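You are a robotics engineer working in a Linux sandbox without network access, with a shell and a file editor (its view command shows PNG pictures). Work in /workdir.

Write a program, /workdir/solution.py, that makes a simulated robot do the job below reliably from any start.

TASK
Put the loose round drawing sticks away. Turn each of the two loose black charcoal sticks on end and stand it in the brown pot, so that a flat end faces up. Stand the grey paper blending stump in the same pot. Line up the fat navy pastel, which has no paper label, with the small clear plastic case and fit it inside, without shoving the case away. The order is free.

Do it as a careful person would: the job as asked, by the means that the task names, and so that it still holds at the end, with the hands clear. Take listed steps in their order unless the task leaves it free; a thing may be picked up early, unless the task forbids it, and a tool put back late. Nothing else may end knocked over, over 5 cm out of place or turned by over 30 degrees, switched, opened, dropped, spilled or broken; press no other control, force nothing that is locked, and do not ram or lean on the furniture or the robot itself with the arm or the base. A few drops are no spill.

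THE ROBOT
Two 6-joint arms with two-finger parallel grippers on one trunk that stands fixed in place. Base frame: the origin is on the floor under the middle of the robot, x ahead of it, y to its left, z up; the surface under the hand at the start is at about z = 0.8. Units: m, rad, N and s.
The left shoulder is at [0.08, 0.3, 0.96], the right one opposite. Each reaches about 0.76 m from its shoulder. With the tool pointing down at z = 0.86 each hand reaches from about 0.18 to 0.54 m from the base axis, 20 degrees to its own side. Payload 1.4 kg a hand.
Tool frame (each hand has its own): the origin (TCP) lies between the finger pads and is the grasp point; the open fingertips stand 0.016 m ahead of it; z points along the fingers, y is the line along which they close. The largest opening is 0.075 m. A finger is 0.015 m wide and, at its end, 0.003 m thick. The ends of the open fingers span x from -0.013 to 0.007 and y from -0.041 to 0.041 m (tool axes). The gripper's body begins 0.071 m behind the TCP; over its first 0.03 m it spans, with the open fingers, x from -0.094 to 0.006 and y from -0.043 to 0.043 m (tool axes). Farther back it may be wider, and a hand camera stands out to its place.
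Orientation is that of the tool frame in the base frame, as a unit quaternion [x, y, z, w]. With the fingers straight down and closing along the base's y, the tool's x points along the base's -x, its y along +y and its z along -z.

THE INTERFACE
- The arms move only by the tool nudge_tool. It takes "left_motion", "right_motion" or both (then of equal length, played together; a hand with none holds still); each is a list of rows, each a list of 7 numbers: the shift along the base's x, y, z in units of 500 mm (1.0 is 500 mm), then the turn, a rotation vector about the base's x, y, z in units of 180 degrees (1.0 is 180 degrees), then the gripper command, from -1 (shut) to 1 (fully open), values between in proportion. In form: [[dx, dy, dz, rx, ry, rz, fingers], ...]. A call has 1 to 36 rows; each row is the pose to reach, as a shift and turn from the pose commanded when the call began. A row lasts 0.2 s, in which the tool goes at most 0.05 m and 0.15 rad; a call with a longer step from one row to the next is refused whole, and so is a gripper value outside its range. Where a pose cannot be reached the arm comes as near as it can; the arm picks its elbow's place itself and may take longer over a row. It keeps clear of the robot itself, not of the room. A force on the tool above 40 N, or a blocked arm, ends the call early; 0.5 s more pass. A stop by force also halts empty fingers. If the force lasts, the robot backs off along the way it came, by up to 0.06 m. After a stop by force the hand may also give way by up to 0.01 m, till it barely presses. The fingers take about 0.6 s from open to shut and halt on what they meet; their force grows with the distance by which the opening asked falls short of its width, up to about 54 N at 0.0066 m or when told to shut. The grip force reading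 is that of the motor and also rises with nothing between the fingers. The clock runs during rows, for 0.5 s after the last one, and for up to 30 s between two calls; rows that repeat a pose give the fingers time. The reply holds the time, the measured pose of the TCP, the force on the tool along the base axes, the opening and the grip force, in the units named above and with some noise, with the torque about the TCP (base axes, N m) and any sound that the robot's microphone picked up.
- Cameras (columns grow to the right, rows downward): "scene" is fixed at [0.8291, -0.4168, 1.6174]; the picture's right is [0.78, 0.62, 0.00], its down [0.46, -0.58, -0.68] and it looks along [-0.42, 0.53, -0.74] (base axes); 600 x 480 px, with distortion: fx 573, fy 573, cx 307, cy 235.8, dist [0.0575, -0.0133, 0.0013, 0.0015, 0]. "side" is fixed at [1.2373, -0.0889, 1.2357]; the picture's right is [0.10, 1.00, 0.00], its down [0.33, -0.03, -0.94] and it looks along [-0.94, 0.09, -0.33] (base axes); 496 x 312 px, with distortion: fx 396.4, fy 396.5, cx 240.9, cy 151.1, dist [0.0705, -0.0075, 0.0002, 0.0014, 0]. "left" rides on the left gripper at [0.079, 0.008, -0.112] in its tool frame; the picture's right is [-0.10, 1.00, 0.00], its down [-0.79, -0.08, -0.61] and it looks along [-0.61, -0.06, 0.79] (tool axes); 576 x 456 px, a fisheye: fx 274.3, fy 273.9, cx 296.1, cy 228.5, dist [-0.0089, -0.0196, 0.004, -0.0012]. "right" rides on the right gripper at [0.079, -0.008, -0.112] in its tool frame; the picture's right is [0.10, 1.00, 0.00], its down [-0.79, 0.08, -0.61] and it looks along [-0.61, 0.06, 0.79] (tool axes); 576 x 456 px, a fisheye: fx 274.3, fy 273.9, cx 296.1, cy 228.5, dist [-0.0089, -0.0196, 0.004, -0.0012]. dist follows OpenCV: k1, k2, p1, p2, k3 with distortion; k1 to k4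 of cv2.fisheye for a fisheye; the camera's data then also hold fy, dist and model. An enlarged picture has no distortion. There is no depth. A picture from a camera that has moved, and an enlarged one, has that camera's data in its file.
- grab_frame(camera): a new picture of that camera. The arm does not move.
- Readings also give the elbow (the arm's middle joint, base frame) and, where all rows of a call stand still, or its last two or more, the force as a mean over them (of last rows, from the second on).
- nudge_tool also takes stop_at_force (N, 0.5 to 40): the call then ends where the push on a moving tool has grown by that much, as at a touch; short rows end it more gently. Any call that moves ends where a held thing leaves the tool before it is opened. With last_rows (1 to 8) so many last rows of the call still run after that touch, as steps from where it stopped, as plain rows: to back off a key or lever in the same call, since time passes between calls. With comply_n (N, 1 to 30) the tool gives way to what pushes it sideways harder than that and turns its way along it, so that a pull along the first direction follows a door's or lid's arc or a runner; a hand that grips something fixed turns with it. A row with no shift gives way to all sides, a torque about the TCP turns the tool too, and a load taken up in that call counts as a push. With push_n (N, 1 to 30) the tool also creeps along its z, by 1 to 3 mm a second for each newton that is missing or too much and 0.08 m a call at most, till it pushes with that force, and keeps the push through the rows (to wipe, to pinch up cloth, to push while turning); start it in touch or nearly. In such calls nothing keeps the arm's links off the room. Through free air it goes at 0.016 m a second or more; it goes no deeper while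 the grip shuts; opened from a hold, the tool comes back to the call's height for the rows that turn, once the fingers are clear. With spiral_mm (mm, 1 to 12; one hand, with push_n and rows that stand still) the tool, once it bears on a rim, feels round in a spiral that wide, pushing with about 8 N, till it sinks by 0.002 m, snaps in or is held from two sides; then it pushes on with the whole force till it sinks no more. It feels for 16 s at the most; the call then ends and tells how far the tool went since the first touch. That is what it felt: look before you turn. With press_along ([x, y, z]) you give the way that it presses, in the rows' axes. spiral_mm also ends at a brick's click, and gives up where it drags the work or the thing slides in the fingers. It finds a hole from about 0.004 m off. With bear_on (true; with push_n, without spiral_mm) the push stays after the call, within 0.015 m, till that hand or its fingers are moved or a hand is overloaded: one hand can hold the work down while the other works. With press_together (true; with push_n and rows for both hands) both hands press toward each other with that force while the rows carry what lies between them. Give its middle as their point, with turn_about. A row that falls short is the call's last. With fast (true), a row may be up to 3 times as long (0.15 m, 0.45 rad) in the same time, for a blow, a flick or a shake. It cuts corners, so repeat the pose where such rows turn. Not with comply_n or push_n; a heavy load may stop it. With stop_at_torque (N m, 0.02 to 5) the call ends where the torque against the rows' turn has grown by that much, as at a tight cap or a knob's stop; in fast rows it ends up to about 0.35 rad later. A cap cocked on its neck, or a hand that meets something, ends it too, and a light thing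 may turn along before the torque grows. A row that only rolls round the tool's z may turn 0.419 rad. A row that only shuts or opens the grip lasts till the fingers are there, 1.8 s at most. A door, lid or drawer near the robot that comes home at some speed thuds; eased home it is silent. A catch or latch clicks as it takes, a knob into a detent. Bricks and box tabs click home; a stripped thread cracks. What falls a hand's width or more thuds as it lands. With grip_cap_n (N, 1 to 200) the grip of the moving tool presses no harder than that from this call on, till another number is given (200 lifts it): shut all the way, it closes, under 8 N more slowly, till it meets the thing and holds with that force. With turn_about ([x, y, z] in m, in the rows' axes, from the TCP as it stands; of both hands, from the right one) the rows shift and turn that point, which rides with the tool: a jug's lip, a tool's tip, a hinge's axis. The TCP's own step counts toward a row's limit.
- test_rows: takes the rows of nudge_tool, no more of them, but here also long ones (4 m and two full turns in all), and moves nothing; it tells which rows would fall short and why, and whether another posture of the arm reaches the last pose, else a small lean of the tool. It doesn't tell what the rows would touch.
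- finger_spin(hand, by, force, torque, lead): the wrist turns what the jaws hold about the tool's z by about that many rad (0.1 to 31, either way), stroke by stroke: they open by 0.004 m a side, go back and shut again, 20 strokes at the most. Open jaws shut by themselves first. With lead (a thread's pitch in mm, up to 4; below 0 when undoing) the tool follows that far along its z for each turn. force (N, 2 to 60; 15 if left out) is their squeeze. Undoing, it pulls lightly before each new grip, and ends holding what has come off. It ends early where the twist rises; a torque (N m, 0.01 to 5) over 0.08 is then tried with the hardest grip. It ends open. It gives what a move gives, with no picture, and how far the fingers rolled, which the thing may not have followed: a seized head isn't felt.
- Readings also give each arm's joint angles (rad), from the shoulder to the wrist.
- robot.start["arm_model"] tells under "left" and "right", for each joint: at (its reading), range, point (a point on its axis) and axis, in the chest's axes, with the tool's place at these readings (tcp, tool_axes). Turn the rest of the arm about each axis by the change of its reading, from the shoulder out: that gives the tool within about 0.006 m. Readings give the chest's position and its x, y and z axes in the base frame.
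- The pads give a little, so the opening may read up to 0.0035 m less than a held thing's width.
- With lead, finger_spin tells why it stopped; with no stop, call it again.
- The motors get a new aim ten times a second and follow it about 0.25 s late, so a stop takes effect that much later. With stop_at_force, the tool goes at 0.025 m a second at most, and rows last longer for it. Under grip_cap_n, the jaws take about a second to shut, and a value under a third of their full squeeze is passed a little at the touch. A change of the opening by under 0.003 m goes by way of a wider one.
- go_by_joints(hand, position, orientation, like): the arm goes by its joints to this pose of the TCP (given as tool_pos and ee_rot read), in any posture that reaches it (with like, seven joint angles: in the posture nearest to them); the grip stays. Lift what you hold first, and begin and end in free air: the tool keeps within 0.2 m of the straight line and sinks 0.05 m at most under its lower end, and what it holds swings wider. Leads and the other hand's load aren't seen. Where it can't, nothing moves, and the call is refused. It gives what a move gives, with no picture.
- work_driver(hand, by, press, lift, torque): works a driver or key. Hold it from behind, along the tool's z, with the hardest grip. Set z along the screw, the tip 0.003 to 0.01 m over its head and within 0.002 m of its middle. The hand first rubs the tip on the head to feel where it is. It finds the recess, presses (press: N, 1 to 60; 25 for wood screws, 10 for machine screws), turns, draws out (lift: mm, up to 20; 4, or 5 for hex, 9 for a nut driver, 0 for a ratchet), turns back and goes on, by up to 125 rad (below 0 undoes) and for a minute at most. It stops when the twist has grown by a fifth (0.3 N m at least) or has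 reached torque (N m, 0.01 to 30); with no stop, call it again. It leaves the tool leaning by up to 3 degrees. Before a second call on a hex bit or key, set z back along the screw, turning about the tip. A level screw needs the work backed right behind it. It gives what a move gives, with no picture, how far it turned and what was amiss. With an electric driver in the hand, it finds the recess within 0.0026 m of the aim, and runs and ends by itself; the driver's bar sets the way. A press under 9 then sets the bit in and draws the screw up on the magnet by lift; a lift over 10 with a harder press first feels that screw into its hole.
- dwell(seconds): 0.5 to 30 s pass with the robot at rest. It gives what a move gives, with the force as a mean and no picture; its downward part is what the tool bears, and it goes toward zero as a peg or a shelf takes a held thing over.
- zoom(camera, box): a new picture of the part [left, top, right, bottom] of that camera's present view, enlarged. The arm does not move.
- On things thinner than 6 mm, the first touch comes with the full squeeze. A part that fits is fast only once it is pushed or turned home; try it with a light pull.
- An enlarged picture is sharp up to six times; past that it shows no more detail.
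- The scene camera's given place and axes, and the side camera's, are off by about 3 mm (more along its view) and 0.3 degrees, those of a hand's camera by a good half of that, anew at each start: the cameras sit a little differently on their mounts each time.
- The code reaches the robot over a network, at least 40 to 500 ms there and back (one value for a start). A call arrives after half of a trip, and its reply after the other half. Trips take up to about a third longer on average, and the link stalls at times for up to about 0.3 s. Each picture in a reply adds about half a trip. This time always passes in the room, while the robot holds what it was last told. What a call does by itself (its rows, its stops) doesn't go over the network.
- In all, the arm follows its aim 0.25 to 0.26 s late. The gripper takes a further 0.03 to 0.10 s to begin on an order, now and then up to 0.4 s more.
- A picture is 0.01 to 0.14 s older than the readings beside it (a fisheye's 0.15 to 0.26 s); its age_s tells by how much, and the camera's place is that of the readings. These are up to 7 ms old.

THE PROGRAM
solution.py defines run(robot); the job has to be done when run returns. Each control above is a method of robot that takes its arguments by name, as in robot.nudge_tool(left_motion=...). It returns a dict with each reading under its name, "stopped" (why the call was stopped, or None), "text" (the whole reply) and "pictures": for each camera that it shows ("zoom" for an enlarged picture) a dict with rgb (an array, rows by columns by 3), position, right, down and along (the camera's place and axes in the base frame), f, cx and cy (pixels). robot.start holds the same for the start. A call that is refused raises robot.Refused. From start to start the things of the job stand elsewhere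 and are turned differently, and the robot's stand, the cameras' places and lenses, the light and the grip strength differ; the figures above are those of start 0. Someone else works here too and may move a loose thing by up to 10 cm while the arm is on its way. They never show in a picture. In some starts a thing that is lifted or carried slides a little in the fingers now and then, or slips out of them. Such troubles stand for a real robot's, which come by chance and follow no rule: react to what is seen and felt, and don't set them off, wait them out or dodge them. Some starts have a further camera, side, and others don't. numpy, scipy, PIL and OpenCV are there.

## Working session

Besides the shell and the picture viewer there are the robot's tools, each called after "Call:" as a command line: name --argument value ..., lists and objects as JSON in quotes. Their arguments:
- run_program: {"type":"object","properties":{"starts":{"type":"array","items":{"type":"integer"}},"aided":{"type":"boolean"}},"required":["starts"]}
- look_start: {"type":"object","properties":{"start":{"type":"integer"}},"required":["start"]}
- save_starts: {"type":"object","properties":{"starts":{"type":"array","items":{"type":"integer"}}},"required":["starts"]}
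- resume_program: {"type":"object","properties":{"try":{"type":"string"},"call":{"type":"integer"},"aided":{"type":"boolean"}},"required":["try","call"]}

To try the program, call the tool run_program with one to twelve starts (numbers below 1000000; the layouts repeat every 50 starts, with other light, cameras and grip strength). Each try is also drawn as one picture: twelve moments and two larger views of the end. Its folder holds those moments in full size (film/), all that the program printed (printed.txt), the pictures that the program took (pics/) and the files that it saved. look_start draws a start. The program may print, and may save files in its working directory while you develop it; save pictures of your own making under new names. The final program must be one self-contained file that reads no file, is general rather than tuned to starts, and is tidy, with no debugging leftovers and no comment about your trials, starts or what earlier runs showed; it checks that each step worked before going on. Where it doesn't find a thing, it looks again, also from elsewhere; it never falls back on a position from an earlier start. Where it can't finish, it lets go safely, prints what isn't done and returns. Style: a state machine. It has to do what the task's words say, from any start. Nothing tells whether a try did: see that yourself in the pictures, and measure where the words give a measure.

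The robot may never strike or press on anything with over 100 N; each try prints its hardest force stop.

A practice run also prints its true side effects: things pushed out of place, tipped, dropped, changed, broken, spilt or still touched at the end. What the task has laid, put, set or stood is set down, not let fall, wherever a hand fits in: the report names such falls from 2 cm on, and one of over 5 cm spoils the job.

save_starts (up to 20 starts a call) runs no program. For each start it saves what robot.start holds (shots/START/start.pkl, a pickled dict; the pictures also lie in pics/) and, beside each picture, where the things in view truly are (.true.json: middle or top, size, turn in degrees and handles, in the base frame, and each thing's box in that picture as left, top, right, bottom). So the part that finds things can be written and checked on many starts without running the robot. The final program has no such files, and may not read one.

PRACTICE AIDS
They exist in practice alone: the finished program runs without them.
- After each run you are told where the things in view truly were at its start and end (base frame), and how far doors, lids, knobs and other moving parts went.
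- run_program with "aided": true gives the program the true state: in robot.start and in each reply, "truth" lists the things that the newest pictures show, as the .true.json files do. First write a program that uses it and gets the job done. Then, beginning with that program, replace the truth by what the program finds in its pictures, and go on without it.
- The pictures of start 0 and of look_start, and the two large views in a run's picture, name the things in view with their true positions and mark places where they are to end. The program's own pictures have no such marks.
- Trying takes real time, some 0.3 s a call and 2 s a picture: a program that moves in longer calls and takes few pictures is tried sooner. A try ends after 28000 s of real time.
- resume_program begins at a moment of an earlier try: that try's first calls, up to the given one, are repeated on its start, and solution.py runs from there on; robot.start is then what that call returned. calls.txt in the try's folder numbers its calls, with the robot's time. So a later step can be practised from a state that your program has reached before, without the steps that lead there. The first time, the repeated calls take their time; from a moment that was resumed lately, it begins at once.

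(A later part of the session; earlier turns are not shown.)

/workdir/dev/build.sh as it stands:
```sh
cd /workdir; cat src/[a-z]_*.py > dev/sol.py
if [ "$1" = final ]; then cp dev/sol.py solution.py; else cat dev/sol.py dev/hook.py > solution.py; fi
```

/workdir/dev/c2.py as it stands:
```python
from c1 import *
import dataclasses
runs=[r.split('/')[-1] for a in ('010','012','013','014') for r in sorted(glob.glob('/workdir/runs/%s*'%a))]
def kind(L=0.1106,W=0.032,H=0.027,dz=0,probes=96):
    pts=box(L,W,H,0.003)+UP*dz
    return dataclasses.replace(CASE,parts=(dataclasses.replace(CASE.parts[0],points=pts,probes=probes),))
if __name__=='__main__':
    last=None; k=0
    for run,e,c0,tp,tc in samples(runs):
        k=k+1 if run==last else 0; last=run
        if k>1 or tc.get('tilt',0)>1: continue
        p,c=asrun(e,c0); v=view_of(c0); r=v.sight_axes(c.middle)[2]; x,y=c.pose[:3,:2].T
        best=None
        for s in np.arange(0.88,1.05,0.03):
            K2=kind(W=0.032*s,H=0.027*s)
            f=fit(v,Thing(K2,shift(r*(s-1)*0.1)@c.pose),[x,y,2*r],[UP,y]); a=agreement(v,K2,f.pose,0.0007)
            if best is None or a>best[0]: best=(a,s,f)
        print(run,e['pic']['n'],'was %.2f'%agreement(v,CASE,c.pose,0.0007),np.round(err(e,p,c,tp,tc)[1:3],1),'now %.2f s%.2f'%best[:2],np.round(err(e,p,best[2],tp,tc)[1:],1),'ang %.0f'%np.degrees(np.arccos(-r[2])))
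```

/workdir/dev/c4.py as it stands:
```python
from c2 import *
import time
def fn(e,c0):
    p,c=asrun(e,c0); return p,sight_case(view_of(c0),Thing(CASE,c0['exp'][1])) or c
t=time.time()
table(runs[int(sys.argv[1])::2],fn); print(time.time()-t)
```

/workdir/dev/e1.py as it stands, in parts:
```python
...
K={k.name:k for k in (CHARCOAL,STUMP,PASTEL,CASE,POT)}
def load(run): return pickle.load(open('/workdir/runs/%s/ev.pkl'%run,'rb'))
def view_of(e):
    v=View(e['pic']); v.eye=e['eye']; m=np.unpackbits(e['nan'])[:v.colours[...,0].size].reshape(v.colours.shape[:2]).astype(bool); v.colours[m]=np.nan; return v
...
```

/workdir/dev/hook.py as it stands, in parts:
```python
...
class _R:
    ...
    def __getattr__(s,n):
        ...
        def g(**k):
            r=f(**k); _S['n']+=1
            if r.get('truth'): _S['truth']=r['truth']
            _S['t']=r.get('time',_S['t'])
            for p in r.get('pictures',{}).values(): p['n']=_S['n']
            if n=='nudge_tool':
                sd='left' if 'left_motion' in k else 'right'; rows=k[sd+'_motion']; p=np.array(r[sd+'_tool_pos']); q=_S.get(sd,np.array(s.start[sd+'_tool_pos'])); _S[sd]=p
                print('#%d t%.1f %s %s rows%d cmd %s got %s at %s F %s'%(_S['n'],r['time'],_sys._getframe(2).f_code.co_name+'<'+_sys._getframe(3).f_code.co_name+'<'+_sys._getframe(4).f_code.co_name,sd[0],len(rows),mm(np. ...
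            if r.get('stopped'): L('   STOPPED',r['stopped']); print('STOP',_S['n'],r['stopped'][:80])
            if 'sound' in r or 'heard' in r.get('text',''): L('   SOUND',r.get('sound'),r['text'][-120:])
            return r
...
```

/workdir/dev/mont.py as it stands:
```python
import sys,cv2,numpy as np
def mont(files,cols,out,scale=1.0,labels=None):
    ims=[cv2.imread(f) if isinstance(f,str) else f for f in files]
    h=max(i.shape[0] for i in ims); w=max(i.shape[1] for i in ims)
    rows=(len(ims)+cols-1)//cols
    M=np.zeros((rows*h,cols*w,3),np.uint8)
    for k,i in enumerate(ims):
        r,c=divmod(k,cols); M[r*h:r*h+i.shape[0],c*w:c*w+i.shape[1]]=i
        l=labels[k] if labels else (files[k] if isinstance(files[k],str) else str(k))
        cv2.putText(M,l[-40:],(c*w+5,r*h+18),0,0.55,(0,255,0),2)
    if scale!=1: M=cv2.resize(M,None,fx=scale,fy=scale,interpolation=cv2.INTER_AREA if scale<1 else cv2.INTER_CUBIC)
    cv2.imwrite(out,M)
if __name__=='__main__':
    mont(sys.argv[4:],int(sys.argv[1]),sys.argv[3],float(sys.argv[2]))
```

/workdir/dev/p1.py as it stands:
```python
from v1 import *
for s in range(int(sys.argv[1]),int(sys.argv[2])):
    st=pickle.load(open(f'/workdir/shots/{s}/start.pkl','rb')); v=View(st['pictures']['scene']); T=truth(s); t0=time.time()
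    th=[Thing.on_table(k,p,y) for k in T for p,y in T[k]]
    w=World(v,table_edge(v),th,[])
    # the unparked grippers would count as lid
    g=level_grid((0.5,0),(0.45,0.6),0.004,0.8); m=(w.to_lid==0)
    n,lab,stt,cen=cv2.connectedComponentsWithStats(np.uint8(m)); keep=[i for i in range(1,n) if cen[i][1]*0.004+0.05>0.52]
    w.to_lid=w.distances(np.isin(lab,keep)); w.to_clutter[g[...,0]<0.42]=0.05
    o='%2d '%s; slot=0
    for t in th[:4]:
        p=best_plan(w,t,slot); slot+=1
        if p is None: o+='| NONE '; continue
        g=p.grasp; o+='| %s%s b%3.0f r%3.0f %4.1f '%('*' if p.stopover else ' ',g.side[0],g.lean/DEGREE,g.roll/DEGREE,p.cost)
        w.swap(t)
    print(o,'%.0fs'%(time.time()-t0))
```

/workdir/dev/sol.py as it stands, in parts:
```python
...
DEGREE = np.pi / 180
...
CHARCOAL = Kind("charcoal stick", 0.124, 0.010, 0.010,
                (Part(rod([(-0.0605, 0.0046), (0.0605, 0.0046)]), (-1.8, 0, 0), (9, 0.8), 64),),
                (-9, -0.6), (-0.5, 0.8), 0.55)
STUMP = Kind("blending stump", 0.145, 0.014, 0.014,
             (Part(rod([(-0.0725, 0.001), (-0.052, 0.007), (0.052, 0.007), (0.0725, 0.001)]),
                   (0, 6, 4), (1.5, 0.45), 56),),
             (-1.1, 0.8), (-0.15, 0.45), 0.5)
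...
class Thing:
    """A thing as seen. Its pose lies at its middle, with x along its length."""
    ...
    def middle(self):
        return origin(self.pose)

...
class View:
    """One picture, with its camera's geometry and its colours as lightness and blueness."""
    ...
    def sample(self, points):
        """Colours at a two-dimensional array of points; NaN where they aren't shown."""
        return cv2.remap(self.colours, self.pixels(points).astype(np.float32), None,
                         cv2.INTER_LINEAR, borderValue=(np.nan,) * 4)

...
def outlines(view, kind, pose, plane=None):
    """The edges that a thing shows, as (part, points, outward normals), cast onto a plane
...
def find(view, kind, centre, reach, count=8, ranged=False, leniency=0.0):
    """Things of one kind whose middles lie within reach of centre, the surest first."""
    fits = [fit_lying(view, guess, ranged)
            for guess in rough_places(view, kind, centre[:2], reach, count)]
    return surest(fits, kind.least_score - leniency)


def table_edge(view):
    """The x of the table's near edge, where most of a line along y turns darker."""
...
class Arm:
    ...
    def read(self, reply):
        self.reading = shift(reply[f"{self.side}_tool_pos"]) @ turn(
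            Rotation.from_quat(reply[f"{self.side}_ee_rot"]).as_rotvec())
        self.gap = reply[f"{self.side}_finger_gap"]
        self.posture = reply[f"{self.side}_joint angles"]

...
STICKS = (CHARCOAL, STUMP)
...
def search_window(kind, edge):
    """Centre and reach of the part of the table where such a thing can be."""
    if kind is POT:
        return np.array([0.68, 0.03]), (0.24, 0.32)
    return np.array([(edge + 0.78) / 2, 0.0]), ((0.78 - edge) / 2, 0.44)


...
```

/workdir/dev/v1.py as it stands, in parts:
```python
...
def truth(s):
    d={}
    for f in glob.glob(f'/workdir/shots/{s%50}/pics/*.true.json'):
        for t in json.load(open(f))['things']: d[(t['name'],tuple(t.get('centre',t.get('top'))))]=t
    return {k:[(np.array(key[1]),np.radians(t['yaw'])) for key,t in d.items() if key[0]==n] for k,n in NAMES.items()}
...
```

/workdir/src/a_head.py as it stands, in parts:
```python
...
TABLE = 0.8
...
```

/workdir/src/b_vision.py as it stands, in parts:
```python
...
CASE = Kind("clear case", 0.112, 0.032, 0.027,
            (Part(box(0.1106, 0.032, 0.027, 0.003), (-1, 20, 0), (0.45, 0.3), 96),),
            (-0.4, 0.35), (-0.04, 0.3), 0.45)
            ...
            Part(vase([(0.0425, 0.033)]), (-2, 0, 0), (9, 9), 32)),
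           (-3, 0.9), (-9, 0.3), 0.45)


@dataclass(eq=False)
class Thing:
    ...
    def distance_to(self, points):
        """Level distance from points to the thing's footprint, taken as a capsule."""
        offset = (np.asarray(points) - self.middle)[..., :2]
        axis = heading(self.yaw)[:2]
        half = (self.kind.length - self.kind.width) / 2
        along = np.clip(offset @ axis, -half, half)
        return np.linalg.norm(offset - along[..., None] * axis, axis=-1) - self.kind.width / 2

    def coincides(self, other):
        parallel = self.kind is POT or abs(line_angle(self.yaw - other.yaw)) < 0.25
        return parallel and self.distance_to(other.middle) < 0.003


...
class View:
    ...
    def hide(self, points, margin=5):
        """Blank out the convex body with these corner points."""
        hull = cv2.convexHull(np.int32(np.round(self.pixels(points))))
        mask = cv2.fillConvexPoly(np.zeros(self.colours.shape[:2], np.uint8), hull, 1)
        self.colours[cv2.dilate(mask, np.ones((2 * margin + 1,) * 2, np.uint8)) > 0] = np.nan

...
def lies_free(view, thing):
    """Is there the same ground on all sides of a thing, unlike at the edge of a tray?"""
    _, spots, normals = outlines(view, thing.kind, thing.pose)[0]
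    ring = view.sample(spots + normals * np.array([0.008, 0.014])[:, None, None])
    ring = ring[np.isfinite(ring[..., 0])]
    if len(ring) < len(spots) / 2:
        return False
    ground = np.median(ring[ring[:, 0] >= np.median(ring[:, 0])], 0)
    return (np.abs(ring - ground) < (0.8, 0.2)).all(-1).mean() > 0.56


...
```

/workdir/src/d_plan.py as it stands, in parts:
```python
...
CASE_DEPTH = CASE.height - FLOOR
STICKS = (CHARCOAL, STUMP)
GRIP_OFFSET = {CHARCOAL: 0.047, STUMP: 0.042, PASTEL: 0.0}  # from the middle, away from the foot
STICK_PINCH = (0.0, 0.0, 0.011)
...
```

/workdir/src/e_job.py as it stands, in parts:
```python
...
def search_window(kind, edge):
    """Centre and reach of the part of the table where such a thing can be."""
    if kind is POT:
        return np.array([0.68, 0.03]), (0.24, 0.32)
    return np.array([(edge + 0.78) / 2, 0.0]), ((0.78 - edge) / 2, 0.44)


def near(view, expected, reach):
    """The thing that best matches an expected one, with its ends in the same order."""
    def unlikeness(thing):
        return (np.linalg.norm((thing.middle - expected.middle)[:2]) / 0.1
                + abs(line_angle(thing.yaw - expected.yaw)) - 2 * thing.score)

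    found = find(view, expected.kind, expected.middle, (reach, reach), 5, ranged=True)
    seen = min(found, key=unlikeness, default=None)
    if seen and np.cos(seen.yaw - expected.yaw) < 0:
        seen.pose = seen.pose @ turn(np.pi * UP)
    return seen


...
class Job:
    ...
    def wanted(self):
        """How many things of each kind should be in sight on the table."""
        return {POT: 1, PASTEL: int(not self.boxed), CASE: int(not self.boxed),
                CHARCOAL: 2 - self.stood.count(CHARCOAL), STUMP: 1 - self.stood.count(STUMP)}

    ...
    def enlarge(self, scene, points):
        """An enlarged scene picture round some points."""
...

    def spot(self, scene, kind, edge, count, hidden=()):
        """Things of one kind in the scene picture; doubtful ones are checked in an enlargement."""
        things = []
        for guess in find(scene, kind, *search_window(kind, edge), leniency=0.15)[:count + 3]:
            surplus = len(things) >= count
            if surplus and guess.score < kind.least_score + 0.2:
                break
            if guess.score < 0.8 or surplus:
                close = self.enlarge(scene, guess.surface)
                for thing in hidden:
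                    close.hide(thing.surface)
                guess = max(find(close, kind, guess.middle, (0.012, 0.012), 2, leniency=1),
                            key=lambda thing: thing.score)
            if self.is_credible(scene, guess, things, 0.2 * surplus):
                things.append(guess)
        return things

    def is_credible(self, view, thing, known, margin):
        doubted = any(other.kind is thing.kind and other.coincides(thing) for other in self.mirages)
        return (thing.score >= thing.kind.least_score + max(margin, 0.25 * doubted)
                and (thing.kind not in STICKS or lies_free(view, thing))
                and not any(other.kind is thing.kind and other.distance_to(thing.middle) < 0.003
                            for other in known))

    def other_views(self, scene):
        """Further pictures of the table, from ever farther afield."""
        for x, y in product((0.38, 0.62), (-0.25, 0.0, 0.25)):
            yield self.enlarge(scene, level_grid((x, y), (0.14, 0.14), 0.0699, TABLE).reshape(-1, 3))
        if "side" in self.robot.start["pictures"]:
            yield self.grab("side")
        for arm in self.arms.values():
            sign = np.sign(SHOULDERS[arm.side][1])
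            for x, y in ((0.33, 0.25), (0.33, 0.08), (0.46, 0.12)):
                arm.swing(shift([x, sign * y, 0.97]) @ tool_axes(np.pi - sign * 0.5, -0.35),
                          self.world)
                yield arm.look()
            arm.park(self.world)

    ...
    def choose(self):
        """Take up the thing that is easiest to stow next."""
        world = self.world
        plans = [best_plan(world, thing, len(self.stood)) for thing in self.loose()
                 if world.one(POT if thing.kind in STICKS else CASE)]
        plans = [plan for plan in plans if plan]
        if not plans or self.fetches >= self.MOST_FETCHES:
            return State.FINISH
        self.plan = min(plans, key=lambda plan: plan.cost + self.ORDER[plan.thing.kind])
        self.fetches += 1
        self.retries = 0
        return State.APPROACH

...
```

```bash
cd /workdir; sed -i 's/(Part(box(0.1106, 0.032, 0.027, 0.003), (-1, 20, 0), (0.45, 0.3), 96),),/(Part(box(0.1106, 0.031, 0.025, 0.003) + 0.001 * UP, (-1, 20, 0), (0.45, 0.3), 96),),/' src/b_vision.py; sh dev/build.sh; cd dev; (python3 c4.py 0 > /tmp/a.txt & python3 c4.py 1 > /tmp/b.txt; wait); cat /tmp/a.txt /tmp/b.txt
```

```text
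012_start1 4 med [-0.4 -1.5 -1.4  0.5  3.7] sd [0.8 0.6 1.  0.5 0.9] s [0.64 0.73] hi [-0.3 -2.6 -2.7  0.9]
012_start14 3 med [ 0.1 -3.  -4.9  2.6 -1. ] sd [0.4 0.5 0.2 0.2 0.1] s [0.7  0.77] hi [-0.6 -4.4 -7.   2.9]
012_start21 3 med [ 0.8  0.9  1.3  2.3 -0.5] sd [0.7 0.3 0.4 1.3 1. ] s [0.67 0.73] hi [-1.  -3.4 -4.   2.4]
012_start5 2 med [ 0.3 -1.1 -1.6 -1.8  2.7] sd [0.6 0.1 0.1 0.1 0.1] s [0.74 0.84] hi [ 1.1 -1.  -0.3 -2.6]
013_start13 5 med [-0.5  1.8  1.4 -1.7 -0.3] sd [0.4 0.4 0.6 0.8 0.6] s [0.76 0.79] hi [-0.3  1.6 -0.3 -1. ]
013_start25 2 med [ 1.4 -0.9 -0.3 -2.4  2.3] sd [0.5 0.1 0.2 0.8 0.3] s [0.73 0.83] hi [ 0.8 -1.6 -1.1 -1.4]
013_start38 2 med [ 0.4  0.2  0.   1.1 -1.9] sd [0.6 0.5 0.7 0.2 0.1] s [0.7  0.81] hi [-0.7  0.4  0.7  1.8]
013_start43 2 med [ 0.4 -0.8 -1.   2.6 -1.2] sd [0.5 0.4 0.1 0.1 0.4] s [0.74 0.87] hi [ 0.4 -3.9 -3.4  2.2]
014_start11 7 med [ 0.6  2.8  2.9 -1.5  2.8] sd [2.  3.3 2.7 1.9 1.4] s [0.69 0.82] hi [ 0.1  1.3  1.8 -0.3]
014_start23 3 med [-1.  -1.  -1.1  1.7 -2.8] sd [0.9 1.3 1.4 0.5 1.4] s [0.69 0.73] hi [0.1 1.  1.5 1.8]
014_start27 2 med [ 0.7  1.1  0.7 -2.3 -0.1] sd [0.1 0.2 0.3 0.7 0.1] s [0.74 0.55] hi [ 0.2 -2.1 -0.4  2. ]
014_start8 2 med [-0.2  1.5  1.6  0.7  3.3] sd [0.7 0.1 0.1 0.1 0.5] s [0.7  0.91] hi [ 4.1  1.4  0.4 -3. ]
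mean [ 0.2  0.  -0.2  0.1] sd [0.6 1.6 2.  1.9]
59.78576374053955
012_start10 4 med [ 0.6  0.4 -0.6  0.8  0.3] sd [0.6 0.5 0.5 0.4 0.8] s [0.76 0.88] hi [-0.9  0.5 -0.6  0.9]
012_start18 7 med [-0.9 -0.3 -0.9 -0.   2.8] sd [0.5 0.4 0.5 0.8 0.3] s [0.75 0.89] hi 
012_start4 3 med [-0.1  0.7  0.2 -0.2 -0.5] sd [1.1 0.3 0.2 1.2 1.4] s [0.75 0.95] hi [ 1.9 -0.2 -0.1 -0.5]
012_start7 2 med [0.7 0.9 0.8 1.9 2.8] sd [0.1 0.  0.2 0.1 0.3] s [0.68 0.77] hi [ 0.4  2.4 -0.5  1.9]
013_start23 3 med [-0.3 -1.7 -1.8 -0.4 -0. ] sd [0.9 0.7 0.6 1.5 1.7] s [0.7  0.69] hi [-0.3 -1.  -0.8 -0.8]
013_start30 5 med [ 0.7 -0.7 -0.6 -3.1 -3.6] sd [0.9 0.7 0.6 1.6 1. ] s [0.76 0.87] hi 
013_start39 2 med [-0.9  0.6  2.   0.7  0.9] sd [1.4 0.  0.4 0.6 1.7] s [0.74 0.75] hi [-3.  -1.5  0.   0.9]
013_start45 6 med [-0.3  0.3  0.4 -0.2 -1. ] sd [0.7 1.2 0.8 1.1 0.9] s [0.69 0.71] hi [-0.5  1.1  1.7 -0.2]
014_start15 1 med [ 0.4 -2.1 -1.8 -1.  -0. ] sd [0. 0. 0. 0. 0.] s [0.7  0.73] hi [-2.6 -3.8 -2.8  0.3]
014_start25 2 med [ 1.8  0.8  0.4 -3.2  2.2] sd [0.2 0.9 0.6 0.5 0.1] s [0.73 0.79] hi [-1.4 -1.4 -0.8 -0.7]
014_start39 5 med [-0.  -2.3 -1.1 -0.5  2. ] sd [0.5 1.5 0.7 1.  0.7] s [0.75 0.72] hi [-0.8 -5.2 -3.   0.3]
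014_start9 2 med [ 1.  -0.8 -0.3 -4.5  0.6] sd [0.3 0.2 0.5 0.2 0.4] s [0.74 0.84] hi [-2.4 -3.5 -1.2 -1.4]
mean [ 0.2 -0.3 -0.3 -0.8] sd [0.8 1.1 1.  1.8]
50.27091312408447
```

```bash
cd /workdir/dev; cat > f1.py <<'EOF'
from e1 import *
import glob,os
NM={CHARCOAL:'charcoal stick',STUMP:'paper blending stump'}
def share(view,thing):
    _, spots, normals = outlines(view, thing.kind, thing.pose)[0]
    ring = view.sample(spots + normals * np.array([0.008, 0.014])[:, None, None])
    ring = ring[np.isfinite(ring[..., 0])]
    if len(ring) < len(spots) / 2: return 0
    ground = np.median(ring[ring[:, 0] >= np.median(ring[:, 0])], 0)
    return (np.abs(ring - ground) < (0.8, 0.2)).all(-1).mean()
if __name__=='__main__':
  T=[];F=[]
  for run in sorted(glob.glob('/workdir/runs/01[234]*')):
    run=os.path.basename(run); ev=load(run)
    for e in ev:
        if e['tag']=='near' and e['things'] and K[e['things'][0][0]] in STICKS:
            n,p,s=e['things'][0]; t=Thing(K[n],p,s); v=view_of(e)
            d=min([np.linalg.norm(np.array(q['centre'])-t.middle) for q in e['truth'] if q['name']==NM[t.kind]] or [1])
            row=(share(v,t),(t.middle[2]-TABLE-t.kind.height/2)*1000,s)
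            if d<0.06: T.append(row); 
            if d>=0.06 or row[0]<0.75 or abs(row[1])>20: print(run,e['pic']['n'],n[:2],'d%.0f'%(1000*d),np.round(1000*t.middle),np.round(row,2))
  print(len(T),np.percentile(T,[0,2,10,50,98,100],axis=0).round(2))
EOF
python3 f1.py; grep -E 'spot ch' ../runs/014_start11/log.txt | uniq -c
```

```text
013_start45 102 bl d12 [460.  87. 800.] [ 0.75 -6.96  0.68]
014_start11 175 ch d529 [ 574. -433.  826.] [ 0.57 20.93  0.86]
014_start11 179 ch d531 [ 574. -434.  816.] [ 0.42 11.12  0.86]
014_start11 205 ch d473 [ 591. -379.  814.] [0.48 9.46 0.86]
014_start11 209 ch d476 [ 590. -381.  806.] [0.41 1.42 0.86]
014_start11 265 ch d469 [ 586. -367.  782.] [  0.5  -23.47   0.84]
014_start11 269 ch d469 [ 585. -364.  763.] [  0.47 -42.41   0.79]
014_start11 322 ch d476 [ 575. -370.  774.] [  0.49 -31.15   0.82]
014_start11 326 ch d477 [ 579. -360.  726.] [  0.47 -79.33   0.77]
014_start11 348 ch d527 [ 589. -410.  698.] [   0.45 -106.93    0.68]
014_start11 404 ch d552 [ 581. -440.  718.] [  0.45 -87.36   0.75]
014_start11 423 ch d594 [ 584. -482.  699.] [   0.48 -106.16    0.63]
014_start11 443 ch d555 [ 582. -441.  708.] [  0.46 -97.44   0.66]
014_start11 525 ch d547 [ 583. -433.  709.] [  0.45 -96.24   0.73]
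235 [[  0.75 -12.88   0.61]
 [  0.78  -8.29   0.7 ]
 [  0.9   -4.37   0.82]
 [  1.     0.49   0.94]
 [  1.     9.62   0.98]
 [  1.    13.73   0.98]]
      1   spot ch ch 524,101,805 y58 s0.93 | ch 353,166,805 y171 s0.92 | ch 571,-425,805 y90 s0.89
      1   spot ch ch 353,166,805 y171 s0.92 | ch 571,-426,805 y90 s0.89
      3   spot ch ch 571,-426,805 y90 s0.89
      1   spot ch ch 583,-375,805 y91 s0.88
      1   spot ch ch 569,-374,805 y90 s0.88
      1   spot ch ch 570,-373,805 y90 s0.88
      1   spot ch ch 558,-376,805 y90 s0.89
      1   spot ch ch 558,-376,805 y90 s0.90
      1   spot ch ch 559,-376,805 y90 s0.89
      2   spot ch ch 558,-376,805 y90 s0.89
      1   spot ch ch 558,-377,805 y90 s0.89
      1   spot ch ch 559,-376,805 y90 s0.89
      1   spot ch ch 558,-377,805 y90 s0.89
```

```bash
cd /workdir/dev; cat > f2.py <<'EOF'
from f1 import *
from v1 import truth
import sol
T={k:[] for k in STICKS}
items=[]
for run in sorted(glob.glob('/workdir/runs/01[0234]*')):
    run=os.path.basename(run); ev=load(run); sc=[e for e in ev if e['tag']=='scene']
    if sc: items.append((run,sc[0]['pic'],truth(int(run.split('start')[1]))))
seen={int(r.split('start')[1]) for r,_,_ in items}
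items+=[('shot%d'%s,pickle.load(open(f'/workdir/shots/{s}/start.pkl','rb'))['pictures']['scene'],truth(s)) for s in range(50) if s not in seen]
for run,pic,tr in items[int(sys.argv[1])::2]:
    v=View(pic); edge=table_edge(v)
    for k in STICKS:
        for t in find(v,k,*search_window(k,edge),leniency=0.05):
            d=min(np.linalg.norm((p-t.middle)[:2]) for p,y in tr[k]); s=share(v,t)
            if d<0.03:
                T[k].append((s,t.score))
                if s<0.7: print('true ',run,k.name[:2],np.round(1000*t.middle[:2]),'%.2f share %.2f'%(t.score,s))
            elif s>0.45: print('FALSE',run,k.name[:2],np.round(1000*t.middle[:2]),'y%.0f %.2f share %.2f'%(t.yaw/DEGREE,t.score,s))
for k in T: print(k.name,len(T[k]),np.percentile(T[k],[0,5,20,50],axis=0).round(2).T)
EOF
(python3 f2.py 0 > /tmp/a.txt & python3 f2.py 1 > /tmp/b.txt; wait); sort /tmp/a.txt /tmp/b.txt
```

```text
 [0.49 0.5  0.7  0.76]]
 [0.49 0.51 0.66 0.74]]
 [0.82 0.89 0.9  0.93]]
 [0.84 0.88 0.9  0.92]]
FALSE 010_start0 bl [594. 283.] y140 0.53 share 0.70
FALSE 010_start0 bl [603. 261.] y177 0.58 share 0.78
FALSE 010_start0 bl [606. 296.] y1 0.54 share 0.69
FALSE 010_start0 bl [619. 284.] y35 0.55 share 0.59
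FALSE 010_start0 ch [607. 412.] y177 0.59 share 0.88
FALSE 010_start1 bl [678. 189.] y129 0.54 share 0.75
FALSE 010_start1 bl [697. 165.] y2 0.52 share 0.80
FALSE 010_start1 bl [707. 299.] y175 0.65 share 0.85
FALSE 010_start1 ch [720. 416.] y177 0.53 share 0.96
FALSE 010_start2 bl [649. 214.] y176 0.51 share 0.79
FALSE 010_start3 bl [598. 158.] y178 0.48 share 0.98
FALSE 010_start3 bl [609. 309.] y176 0.47 share 0.93
FALSE 010_start4 bl [599. 164.] y177 0.55 share 0.96
FALSE 010_start4 bl [682. 262.] y143 0.47 share 0.87
FALSE 012_start1 bl [678. 189.] y129 0.54 share 0.75
FALSE 012_start1 bl [697. 165.] y2 0.52 share 0.80
FALSE 012_start1 bl [707. 299.] y175 0.65 share 0.85
FALSE 012_start1 ch [720. 416.] y177 0.52 share 0.96
FALSE 012_start10 bl [648. 204.] y175 0.56 share 0.95
FALSE 012_start10 ch [ 569. -447.] y86 0.57 share 0.45
FALSE 012_start18 bl [654. 267.] y178 0.62 share 0.96
FALSE 012_start18 bl [658. 300.] y1 0.48 share 0.66
FALSE 012_start4 bl [599. 163.] y177 0.53 share 0.96
FALSE 012_start4 bl [682. 262.] y142 0.47 share 0.88
FALSE 012_start7 bl [637. 238.] y138 0.48 share 0.72
FALSE 012_start7 bl [648. 212.] y178 0.46 share 0.90
FALSE 012_start7 bl [651. 252.] y175 0.48 share 0.69
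FALSE 012_start7 bl [659. 359.] y176 0.61 share 0.87
FALSE 012_start7 bl [665. 242.] y36 0.48 share 0.69
FALSE 012_start7 ch [ 570. -439.] y86 0.60 share 0.48
FALSE 013_start13 bl [600. 258.] y177 0.63 share 0.96
FALSE 013_start13 ch [ 520. -430.] y90 0.68 share 0.72
FALSE 013_start23 bl [648. 270.] y178 0.51 share 0.97
FALSE 013_start25 bl [595. 200.] y178 0.49 share 0.96
FALSE 013_start25 ch [ 520. -439.] y86 0.56 share 0.45
FALSE 013_start30 bl [677. 288.] y126 0.47 share 0.73
FALSE 013_start30 bl [699. 249.] y179 0.54 share 0.80
FALSE 013_start39 bl [598. 192.] y174 0.56 share 0.66
FALSE 013_start39 bl [599. 155.] y177 0.58 share 0.95
FALSE 013_start43 bl [650. 156.] y161 0.53 share 0.64
FALSE 013_start43 bl [652. 148.] y176 0.59 share 0.81
FALSE 013_start43 ch [674. 409.] y178 0.58 share 0.95
FALSE 013_start45 bl [604. 306.] y98 0.53 share 0.76
FALSE 013_start45 bl [640. 242.] y142 0.49 share 0.60
FALSE 013_start45 bl [650. 258.] y-178 0.55 share 0.62
FALSE 013_start45 bl [662. 241.] y32 0.49 share 0.58
FALSE 013_start45 ch [649. 374.] y176 0.60 share 0.86
FALSE 014_start11 bl [653. 257.] y0 0.50 share 0.71
FALSE 014_start11 bl [656. 292.] y5 0.48 share 0.55
FALSE 014_start11 ch [ 570. -427.] y90 0.85 share 0.84
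FALSE 014_start15 bl [598. 258.] y178 0.57 share 0.91
FALSE 014_start15 bl [598. 269.] y160 0.48 share 0.69
FALSE 014_start15 ch [ 514. -435.] y89 0.80 share 0.49
FALSE 014_start23 bl [648. 270.] y178 0.51 share 0.97
FALSE 014_start25 bl [595. 200.] y178 0.49 share 0.96
FALSE 014_start25 ch [ 520. -439.] y86 0.56 share 0.45
FALSE 014_start27 bl [628. 242.] y128 0.50 share 0.69
FALSE 014_start39 bl [598. 192.] y174 0.56 share 0.66
FALSE 014_start39 bl [599. 155.] y177 0.58 share 0.95
FALSE 014_start8 bl [651. 204.] y175 0.49 share 0.96
FALSE 014_start8 ch [ 574. -442.] y86 0.51 share 0.45
FALSE 014_start9 bl [603. 296.] y3 0.50 share 0.59
FALSE shot12 bl [654. 300.] y-4 0.53 share 0.61
FALSE shot16 bl [600. 292.] y92 0.49 share 0.97
FALSE shot16 bl [644. 202.] y176 0.66 share 0.79
FALSE shot16 bl [653. 342.] y175 0.58 share 0.87
FALSE shot16 bl [723. 310.] y145 0.54 share 0.86
FALSE shot17 bl [594. 198.] y0 0.50 share 0.62
FALSE shot17 ch [613. 424.] y177 0.55 share 0.97
FALSE shot19 bl [697. 238.] y142 0.48 share 0.65
FALSE shot19 bl [706. 213.] y177 0.46 share 0.65
FALSE shot19 bl [709. 254.] y3 0.49 share 0.66
FALSE shot19 bl [721. 237.] y35 0.50 share 0.62
FALSE shot20 bl [648. 261.] y178 0.54 share 0.96
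FALSE shot20 ch [ 566. -432.] y90 0.72 share 0.53
FALSE shot22 bl [281. 425.] y105 0.64 share 0.62
FALSE shot22 bl [594. 272.] y176 0.64 share 0.97
FALSE shot22 bl [595. 305.] y1 0.53 share 0.71
FALSE shot22 bl [608. 296.] y35 0.51 share 0.74
FALSE shot22 ch [ 344. -315.] y1 0.54 share 0.73
FALSE shot22 ch [ 513. -413.] y92 0.55 share 0.70
FALSE shot24 bl [603. 271.] y69 0.50 share 0.76
FALSE shot24 bl [653. 218.] y163 0.52 share 0.78
FALSE shot24 bl [653. 240.] y3 0.52 share 0.58
FALSE shot26 bl [606. 308.] y92 0.47 share 0.95
FALSE shot26 bl [649. 217.] y172 0.46 share 0.96
FALSE shot26 bl [653. 258.] y4 0.55 share 0.68
FALSE shot26 ch [ 566. -434.] y90 0.53 share 0.46
FALSE shot28 bl [267. 411.] y164 0.53 share 0.56
FALSE shot28 bl [603. 199.] y-1 0.47 share 0.91
FALSE shot28 ch [ 516. -439.] y91 0.62 share 0.48
FALSE shot29 bl [445.  97.] y59 0.46 share 0.93
FALSE shot29 bl [614. 255.] y66 0.50 share 0.67
FALSE shot29 bl [627. 299.] y54 0.54 share 0.71
FALSE shot29 bl [642. 226.] y143 0.47 share 0.61
FALSE shot29 bl [694. 247.] y69 0.52 share 0.54
FALSE shot31 bl [ 622. -437.] y145 0.54 share 0.63
FALSE shot31 bl [ 706. -438.] y37 0.54 share 0.84
FALSE shot31 bl [ 743. -437.] y44 0.55 share 0.75
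FALSE shot31 bl [653. 253.] y176 0.58 share 0.94
FALSE shot31 ch [ 569. -437.] y89 0.76 share 0.50
FALSE shot32 bl [335. 410.] y159 0.49 share 0.50
FALSE shot32 bl [651. 204.] y-4 0.48 share 0.98
FALSE shot33 bl [306. 356.] y8 0.47 share 0.54
FALSE shot33 bl [653. 253.] y178 0.51 share 0.93
FALSE shot33 ch [ 573. -403.] y87 0.58 share 0.49
FALSE shot34 bl [649. 258.] y179 0.51 share 0.96
FALSE shot34 ch [ 570. -432.] y91 0.62 share 0.54
FALSE shot35 bl [652. 164.] y163 0.52 share 0.69
FALSE shot35 bl [662. 295.] y178 0.56 share 0.87
FALSE shot35 bl [750. 246.] y129 0.48 share 0.82
FALSE shot36 bl [601. 211.] y177 0.51 share 0.73
FALSE shot36 bl [605. 250.] y-2 0.46 share 0.69
FALSE shot36 bl [615. 227.] y35 0.46 share 0.57
FALSE shot37 ch [307. 358.] y-180 0.51 share 0.59
FALSE shot40 bl [325. 175.] y73 0.61 share 0.71
FALSE shot40 bl [330. 331.] y1 0.62 share 0.82
FALSE shot40 bl [656. 210.] y2 0.56 share 0.81
FALSE shot40 bl [666. 355.] y172 0.54 share 0.94
FALSE shot41 bl [600. 206.] y177 0.54 share 0.91
FALSE shot42 bl [604. 188.] y4 0.47 share 0.60
FALSE shot42 ch [ 540. -223.] y90 0.51 share 0.68
FALSE shot42 ch [623. 409.] y178 0.54 share 0.93
FALSE shot46 bl [653. 149.] y179 0.51 share 0.85
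FALSE shot46 bl [654. 191.] y-0 0.48 share 0.76
FALSE shot46 bl [662. 298.] y175 0.45 share 0.91
FALSE shot48 ch [ 618. -455.] y86 0.51 share 0.50
FALSE shot49 bl [600. 341.] y85 0.54 share 0.78
FALSE shot49 bl [651. 292.] y175 0.49 share 0.58
FALSE shot49 bl [695. 305.] y73 0.50 share 0.66
FALSE shot6 bl [354. 281.] y147 0.48 share 0.88
FALSE shot6 bl [652. 143.] y178 0.48 share 0.98
blending stump 27 [[0.78 0.8  0.87 1.  ]
blending stump 27 [[0.94 0.94 0.99 1.  ]
charcoal stick 56 [[0.97 1.   1.   1.  ]
charcoal stick 56 [[0.98 1.   1.   1.  ]
```

```bash
cd /workdir; python3 - <<'EOF'
p='src/e_job.py'; s=open(p).read()
s=s.replace("return np.array([(edge + 0.78) / 2, 0.0]), ((0.78 - edge) / 2, 0.44)","return np.array([(edge + 0.74) / 2, 0.02]), ((0.74 - edge) / 2, 0.385)")
s=s.replace('''    found = find(view, expected.kind, expected.middle, (reach, reach), 5, ranged=True)
    seen = min(found, key=unlikeness, default=None)
''','''    found = find(view, expected.kind, expected.middle, (reach, reach), 5, ranged=True)
    seen = min((thing for thing in found
                if abs(thing.middle[2] - expected.middle[2]) < 0.035 and lies_free(view, thing)),
               key=unlikeness, default=None)
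''')
a=s.index('    def spot(self'); b=s.index('    def other_views')
s=s[:a]+'''    def spot(self, scene, kind, edge, count, hidden=()):
        """Things of one kind in the scene picture; doubtful ones are checked in an enlargement.
        More than the count are only believed if they are plain to see."""
        things, plain = [], kind.least_score + 0.2
        for guess in find(scene, kind, *search_window(kind, edge), leniency=0.15)[:count + 3]:
            surplus = sum(thing.score > plain for thing in things) >= count
            if surplus and guess.score < plain:
                break
            if guess.score < 0.8 or surplus:
                close = self.enlarge(scene, guess.surface)
                for thing in hidden:
                    close.hide(thing.surface)
                guess = max(find(close, kind, guess.middle, (0.012, 0.012), 2, leniency=1),
                            key=lambda thing: thing.score)
            if self.is_credible(scene, guess, things):
                things.append(guess)
        things.sort(key=lambda thing: 0.2 * self.doubts(thing) - thing.score)
        return things[:count] + [thing for thing in things[count:]
                                 if thing.score > plain and not self.doubts(thing)]

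    def doubts(self, thing):
        """How often the hand's camera has looked for this thing in vain."""
        return sum(other.kind is thing.kind and other.coincides(thing) for other in self.mirages)

    def is_credible(self, view, thing, known, margin=0.0):
        return (thing.score >= thing.kind.least_score + margin + 0.08 * self.doubts(thing)
                and lies_free(view, thing)
                and not any(other.kind is thing.kind and other.distance_to(thing.middle) < 0.003
                            for other in known))

'''+s[b:]
s=s.replace('''        self.plan = min(plans, key=lambda plan: plan.cost + self.ORDER[plan.thing.kind])
''','''        self.plan = min(plans, key=lambda plan: plan.cost + self.ORDER[plan.thing.kind]
                        + 20 * (self.wanted()[plan.thing.kind] < 1))
''')
open(p,'w').write(s)
p='src/b_vision.py'; s=open(p).read()
s=s.replace('''    """Is there the same ground on all sides of a thing, unlike at the edge of a tray?"""
''','''    """Is there the same ground on all sides of a stick, unlike at the edge of a tray?"""
    if thing.kind not in STICKS:
        return True
''').replace(".all(-1).mean() > 0.56",".all(-1).mean() > 0.62")
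s=s.replace('''           (-3, 0.9), (-9, 0.3), 0.45)
''','''           (-3, 0.9), (-9, 0.3), 0.45)
STICKS = (CHARCOAL, STUMP)
''')
open(p,'w').write(s)
p='src/d_plan.py'; s=open(p).read()
s=s.replace("STICKS = (CHARCOAL, STUMP)\n","")
open(p,'w').write(s)
p='dev/hook.py'; s=open(p).read()
s=s.replace("' / '.join(x for x in r['text'].split('\\n') if not x.startswith(('left_','right_','time','chest','truth')))[:400]","'el%.2f'%r[sd+'_joint angles'][3],' / '.join(x for x in r['text'].split('\\n') if not x.startswith(('left_','right_','time','chest','truth')) and 'joints allow' not in x)[:400]")
open(p,'w').write(s)
EOF
sh dev/build.sh; cat dev/s1.py; cd dev; (python3 p1.py 0 25 > /tmp/a.txt & python3 p1.py 25 50 > /tmp/b.txt; wait); cat /tmp/a.txt /tmp/b.txt
```

```text
import sys,re,glob
for a in sys.argv[1:]:
  for run in sorted(glob.glob('/workdir/runs/%s*'%a),key=lambda r:(r.split('_')[0],int(r.split('start')[1]))):
    L=open(run+'/log.txt').read().split('\n'); o=run.split('/')[-1]+': '; st=''
    for i,l in enumerate(L):
        if re.match('[A-Z]+ #',l): st=l.split()[0]
        if st=='STAND' and l.startswith('  pot'): o+='p'+(re.findall(r' s(0\.\d+)',l) or ['None'])[0][1:]+' '
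        if st=='STAND' and 'lower' in l: o+='L%s/f%s '%(l.split()[3],(re.findall(r' f(\d+)',l) or ['?'])[0])
        if st=='INSERT' and 'GAUGE' in l: o+='G%s(%s) '%(','.join('%.0f'%float(x) for x in l.split()[1].split(',')[1:]),','.join(l.split()[3].split(',')[1:]) if 'true' in l else '')
        if st=='INSERT' and 'fingers' in l and ' 63 ' in l: o+='rel%s '%(re.findall(r'T\[na \S+,(\d+)',l) or ['?'])[0]
        if 'STOPPED' in l: o+='STOP@%s '%st
        if 'near' in l and 'None' in l: o+='None@%s '%st
        if 'touch' in l and 'False' in l: o+='touchFalse '
        if 'gained False' in l: o+='NOGAIN '
        if 'Traceback' in l: o+='CRASH '
    print(o)
 0 |  l b 22 r  0  0.0 |  l b 22 r  0  0.0 |  l b 22 r  0  0.0 |  r b 10 r  3  0.8  0s
 1 | *l b-20 r  6 15.0 |  r b 18 r 12  2.5 |  l b 14 r  0  0.6 |  r b  0 r  0  0.0  1s
 2 |  l b 18 r -3  0.9 |  l b 14 r  9  2.7 | *r b -5 r-15  8.1 | *r b 10 r  0  8.8  2s
 3 |  r b 14 r-15  3.1 |  r b 14 r 18  3.9 |  l b 22 r  0  1.0 |  r b  0 r  0  0.0  0s
 4 |  l b 22 r  0  0.0 |  l b 18 r  3  0.4 |  l b 14 r  6  1.3 |  r b  0 r  0  0.0  0s
 5 |  l b 22 r  6  0.5 |  l b 22 r  0  0.0 |  r b 18 r  0  0.6 |  r b  0 r  0  0.0  0s
 6 |  l b 18 r  0  0.2 |  l b 14 r -9  1.5 |  l b 18 r  0  0.2 |  r b  0 r  0  0.0  0s
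 7 | *l b-10 r-18 10.6 |  l b 14 r-12  3.0 |  l b 14 r-12  3.1 |  r b  0 r  0  0.0  1s
 8 | *r b 10 r-18  7.2 |  l b 18 r  0  0.2 |  l b 18 r  0  0.2 |  r b  0 r  0  0.0  1s
 9 | *r b 10 r-12  5.9 |  l b 22 r  0  0.3 |  l b 22 r  0  0.0 |  r b  0 r  0  0.0  2s
10 | *l b-10 r 18 10.9 |  l b 14 r  0  0.6 |  l b 18 r  0  0.8 |  r b  0 r  0  0.0  1s
11 |  l b 22 r -3  0.1 |  l b 14 r  3  0.8 |  l b 22 r  0  0.0 |  l b-25 r  0  3.0  0s
12 |  l b 14 r  0  0.7 | *l b -5 r  9  8.1 |  l b 18 r  0  0.8 |  r b  0 r  0  0.3  1s
13 | *l b  5 r 12  5.0 |  l b 18 r  3  0.6 |  l b 22 r  3  4.4 |  r b  0 r  0  0.0  1s
14 | *l b-25 r-18 19.4 |  r b 18 r -3  0.2 |  l b 18 r  0  0.8 |  r b  0 r  0  3.0  1s
15 |  l b 22 r -3  0.2 |  l b 22 r  0  0.0 |  l b 22 r  0  0.0 |  r b  0 r  0  0.0  0s
16 |  l b 18 r  0  2.1 |  l b 18 r  0  1.1 |  l b 14 r  3  1.9 |  r b  0 r  0  0.0  0s
17 |  r b 14 r-15  4.5 |  l b 18 r  0  0.8 |  l b 18 r  0  0.8 |  r b  0 r  0  0.0  0s
18 |  l b 22 r  0  0.0 |  l b 22 r  0  0.0 |  l b 14 r  9  1.5 |  l b-10 r  0  3.3  0s
19 |  l b 22 r  9  0.8 |  l b 22 r  3  0.1 |  l b 22 r  0  0.0 |  r b  0 r  0  0.0  0s
20 |  l b 14 r-18  4.6 |  l b 22 r  0  0.0 |  l b 18 r  3  0.4 |  r b  0 r  0  0.0  0s
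21 | *r b-20 r-18 15.5 |  l b 22 r  0  0.0 |  l b 22 r  0  0.0 |  r b  0 r  0  0.0  1s
22 |  l b 18 r  0  0.5 |  l b 18 r  0  0.5 | *l b 10 r  0  4.6 |  r b  0 r  0  0.0  1s
23 |  l b 22 r 18  7.6 |  l b 22 r -3  3.5 |  l b 18 r  0  1.4 |  r b  0 r  0  0.0  0s
24 |  l b 22 r  0  0.0 |  l b 18 r  6  0.8 |  l b 14 r -3  1.0 |  r b  0 r  0  0.0  0s
25 | *l b  5 r  0  4.8 |  l b 18 r  6  0.8 | *r b 10 r  0  4.9 |  r b  0 r  0  0.0  2s
26 |  r b 14 r -6  2.0 |  l b 18 r  0  0.5 |  l b 18 r  0  0.5 |  r b  0 r  0  0.0  0s
27 |  l b 22 r  0  0.0 | *r b  0 r-12  6.0 |  l b 22 r  0  0.0 |  r b  0 r  0  0.0  1s
28 |  l b 22 r  0  0.0 |  r b 22 r  0  3.0 |  l b 22 r  0  0.1 |  r b  0 r  0  0.0  0s
29 |  l b 18 r  0  1.4 |  l b 22 r -3  4.0 |  l b 18 r -3  2.5 |  r b  0 r  0  0.0  0s
30 |  l b 14 r-12  2.7 |  l b 22 r  0  0.0 |  l b 22 r -3  4.2 |  l b-25 r  0 15.1  1s
31 |  l b 18 r  0  0.5 |  l b 14 r  9  3.8 |  l b 18 r  0  0.5 |  r b  0 r  0  0.0  0s
32 |  l b 22 r  0  0.1 |  r b 22 r -6  0.4 |  l b 14 r  0  0.7 |  r b  0 r  0  0.0  0s
33 |  l b 22 r  0  0.0 |  l b 22 r  0  0.0 | *l b 10 r  0  4.0 |  r b  0 r  0  0.0  1s
34 |  l b 22 r  0  0.0 |  r b 22 r  0  0.0 |  l b 22 r  0  0.0 |  r b  0 r  0  0.0  0s
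35 |  l b 22 r  0  0.0 |  l b 22 r  0  0.0 |  r b 22 r  0  0.0 |  r b  0 r  0  0.0  0s
36 |  r b 18 r  3  0.5 |  r b 22 r-12  1.9 |  l b 18 r -3  1.5 |  r b  0 r  0  0.0  0s
37 |  l b 18 r  0  0.2 |  l b 14 r-15  3.3 | *r b  5 r -3  4.4 |  r b  0 r  0  1.9  1s
38 |  l b 22 r-15  6.1 |  l b 14 r  0  1.3 |  r b 22 r 12  1.7 |  r b  0 r  0  2.0  0s
39 | *r b -5 r -3  8.4 | *l b  5 r  0  5.7 |  l b 18 r  0  1.7 |  r b  0 r  0  0.0  2s
40 |  l b 18 r  0  0.5 | *l b  5 r  6  5.0 |  l b 18 r  0  0.5 |  r b  0 r  0  0.0  1s
41 |  r b 14 r  9  3.7 |  l b 22 r -3  0.2 |  l b 18 r  0  0.2 |  r b  0 r  0  0.0  0s
42 |  l b 18 r -3  1.2 |  r b 18 r-15  3.2 |  r b 14 r  0  1.0 |  r b  0 r  0  0.0  0s
43 | *l b 15 r -9  8.1 |  r b 14 r  0  0.9 | *l b 10 r  0  5.8 |  r b  0 r  0  0.0  2s
44 |  l b 22 r  9  1.2 |  l b 22 r -3  1.5 |  r b 22 r-18  3.2 |  r b-15 r  0  1.0  0s
45 |  l b 18 r  0  1.7 |  l b 18 r  0  1.7 | *l b  5 r -6  6.3 |  r b -5 r  0  6.0  1s
46 |  l b 22 r  0  0.0 |  l b 22 r  0  0.0 |  l b 18 r -6  0.6 |  r b  0 r  0  0.0  0s
47 |  l b 18 r  0  0.2 |  r b 14 r -9  2.7 |  l b 22 r  0  0.0 |  r b  0 r  0  1.1  0s
48 |  l b 22 r -3  1.4 |  l b 22 r  0  0.1 | *l b 10 r -3  4.1 |  r b  5 r -3  0.9  1s
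49 |  l b 22 r  0  3.0 |  l b 22 r -3  0.1 |  l b 22 r  0  0.0 |  r b-20 r  0  1.0  0s
```

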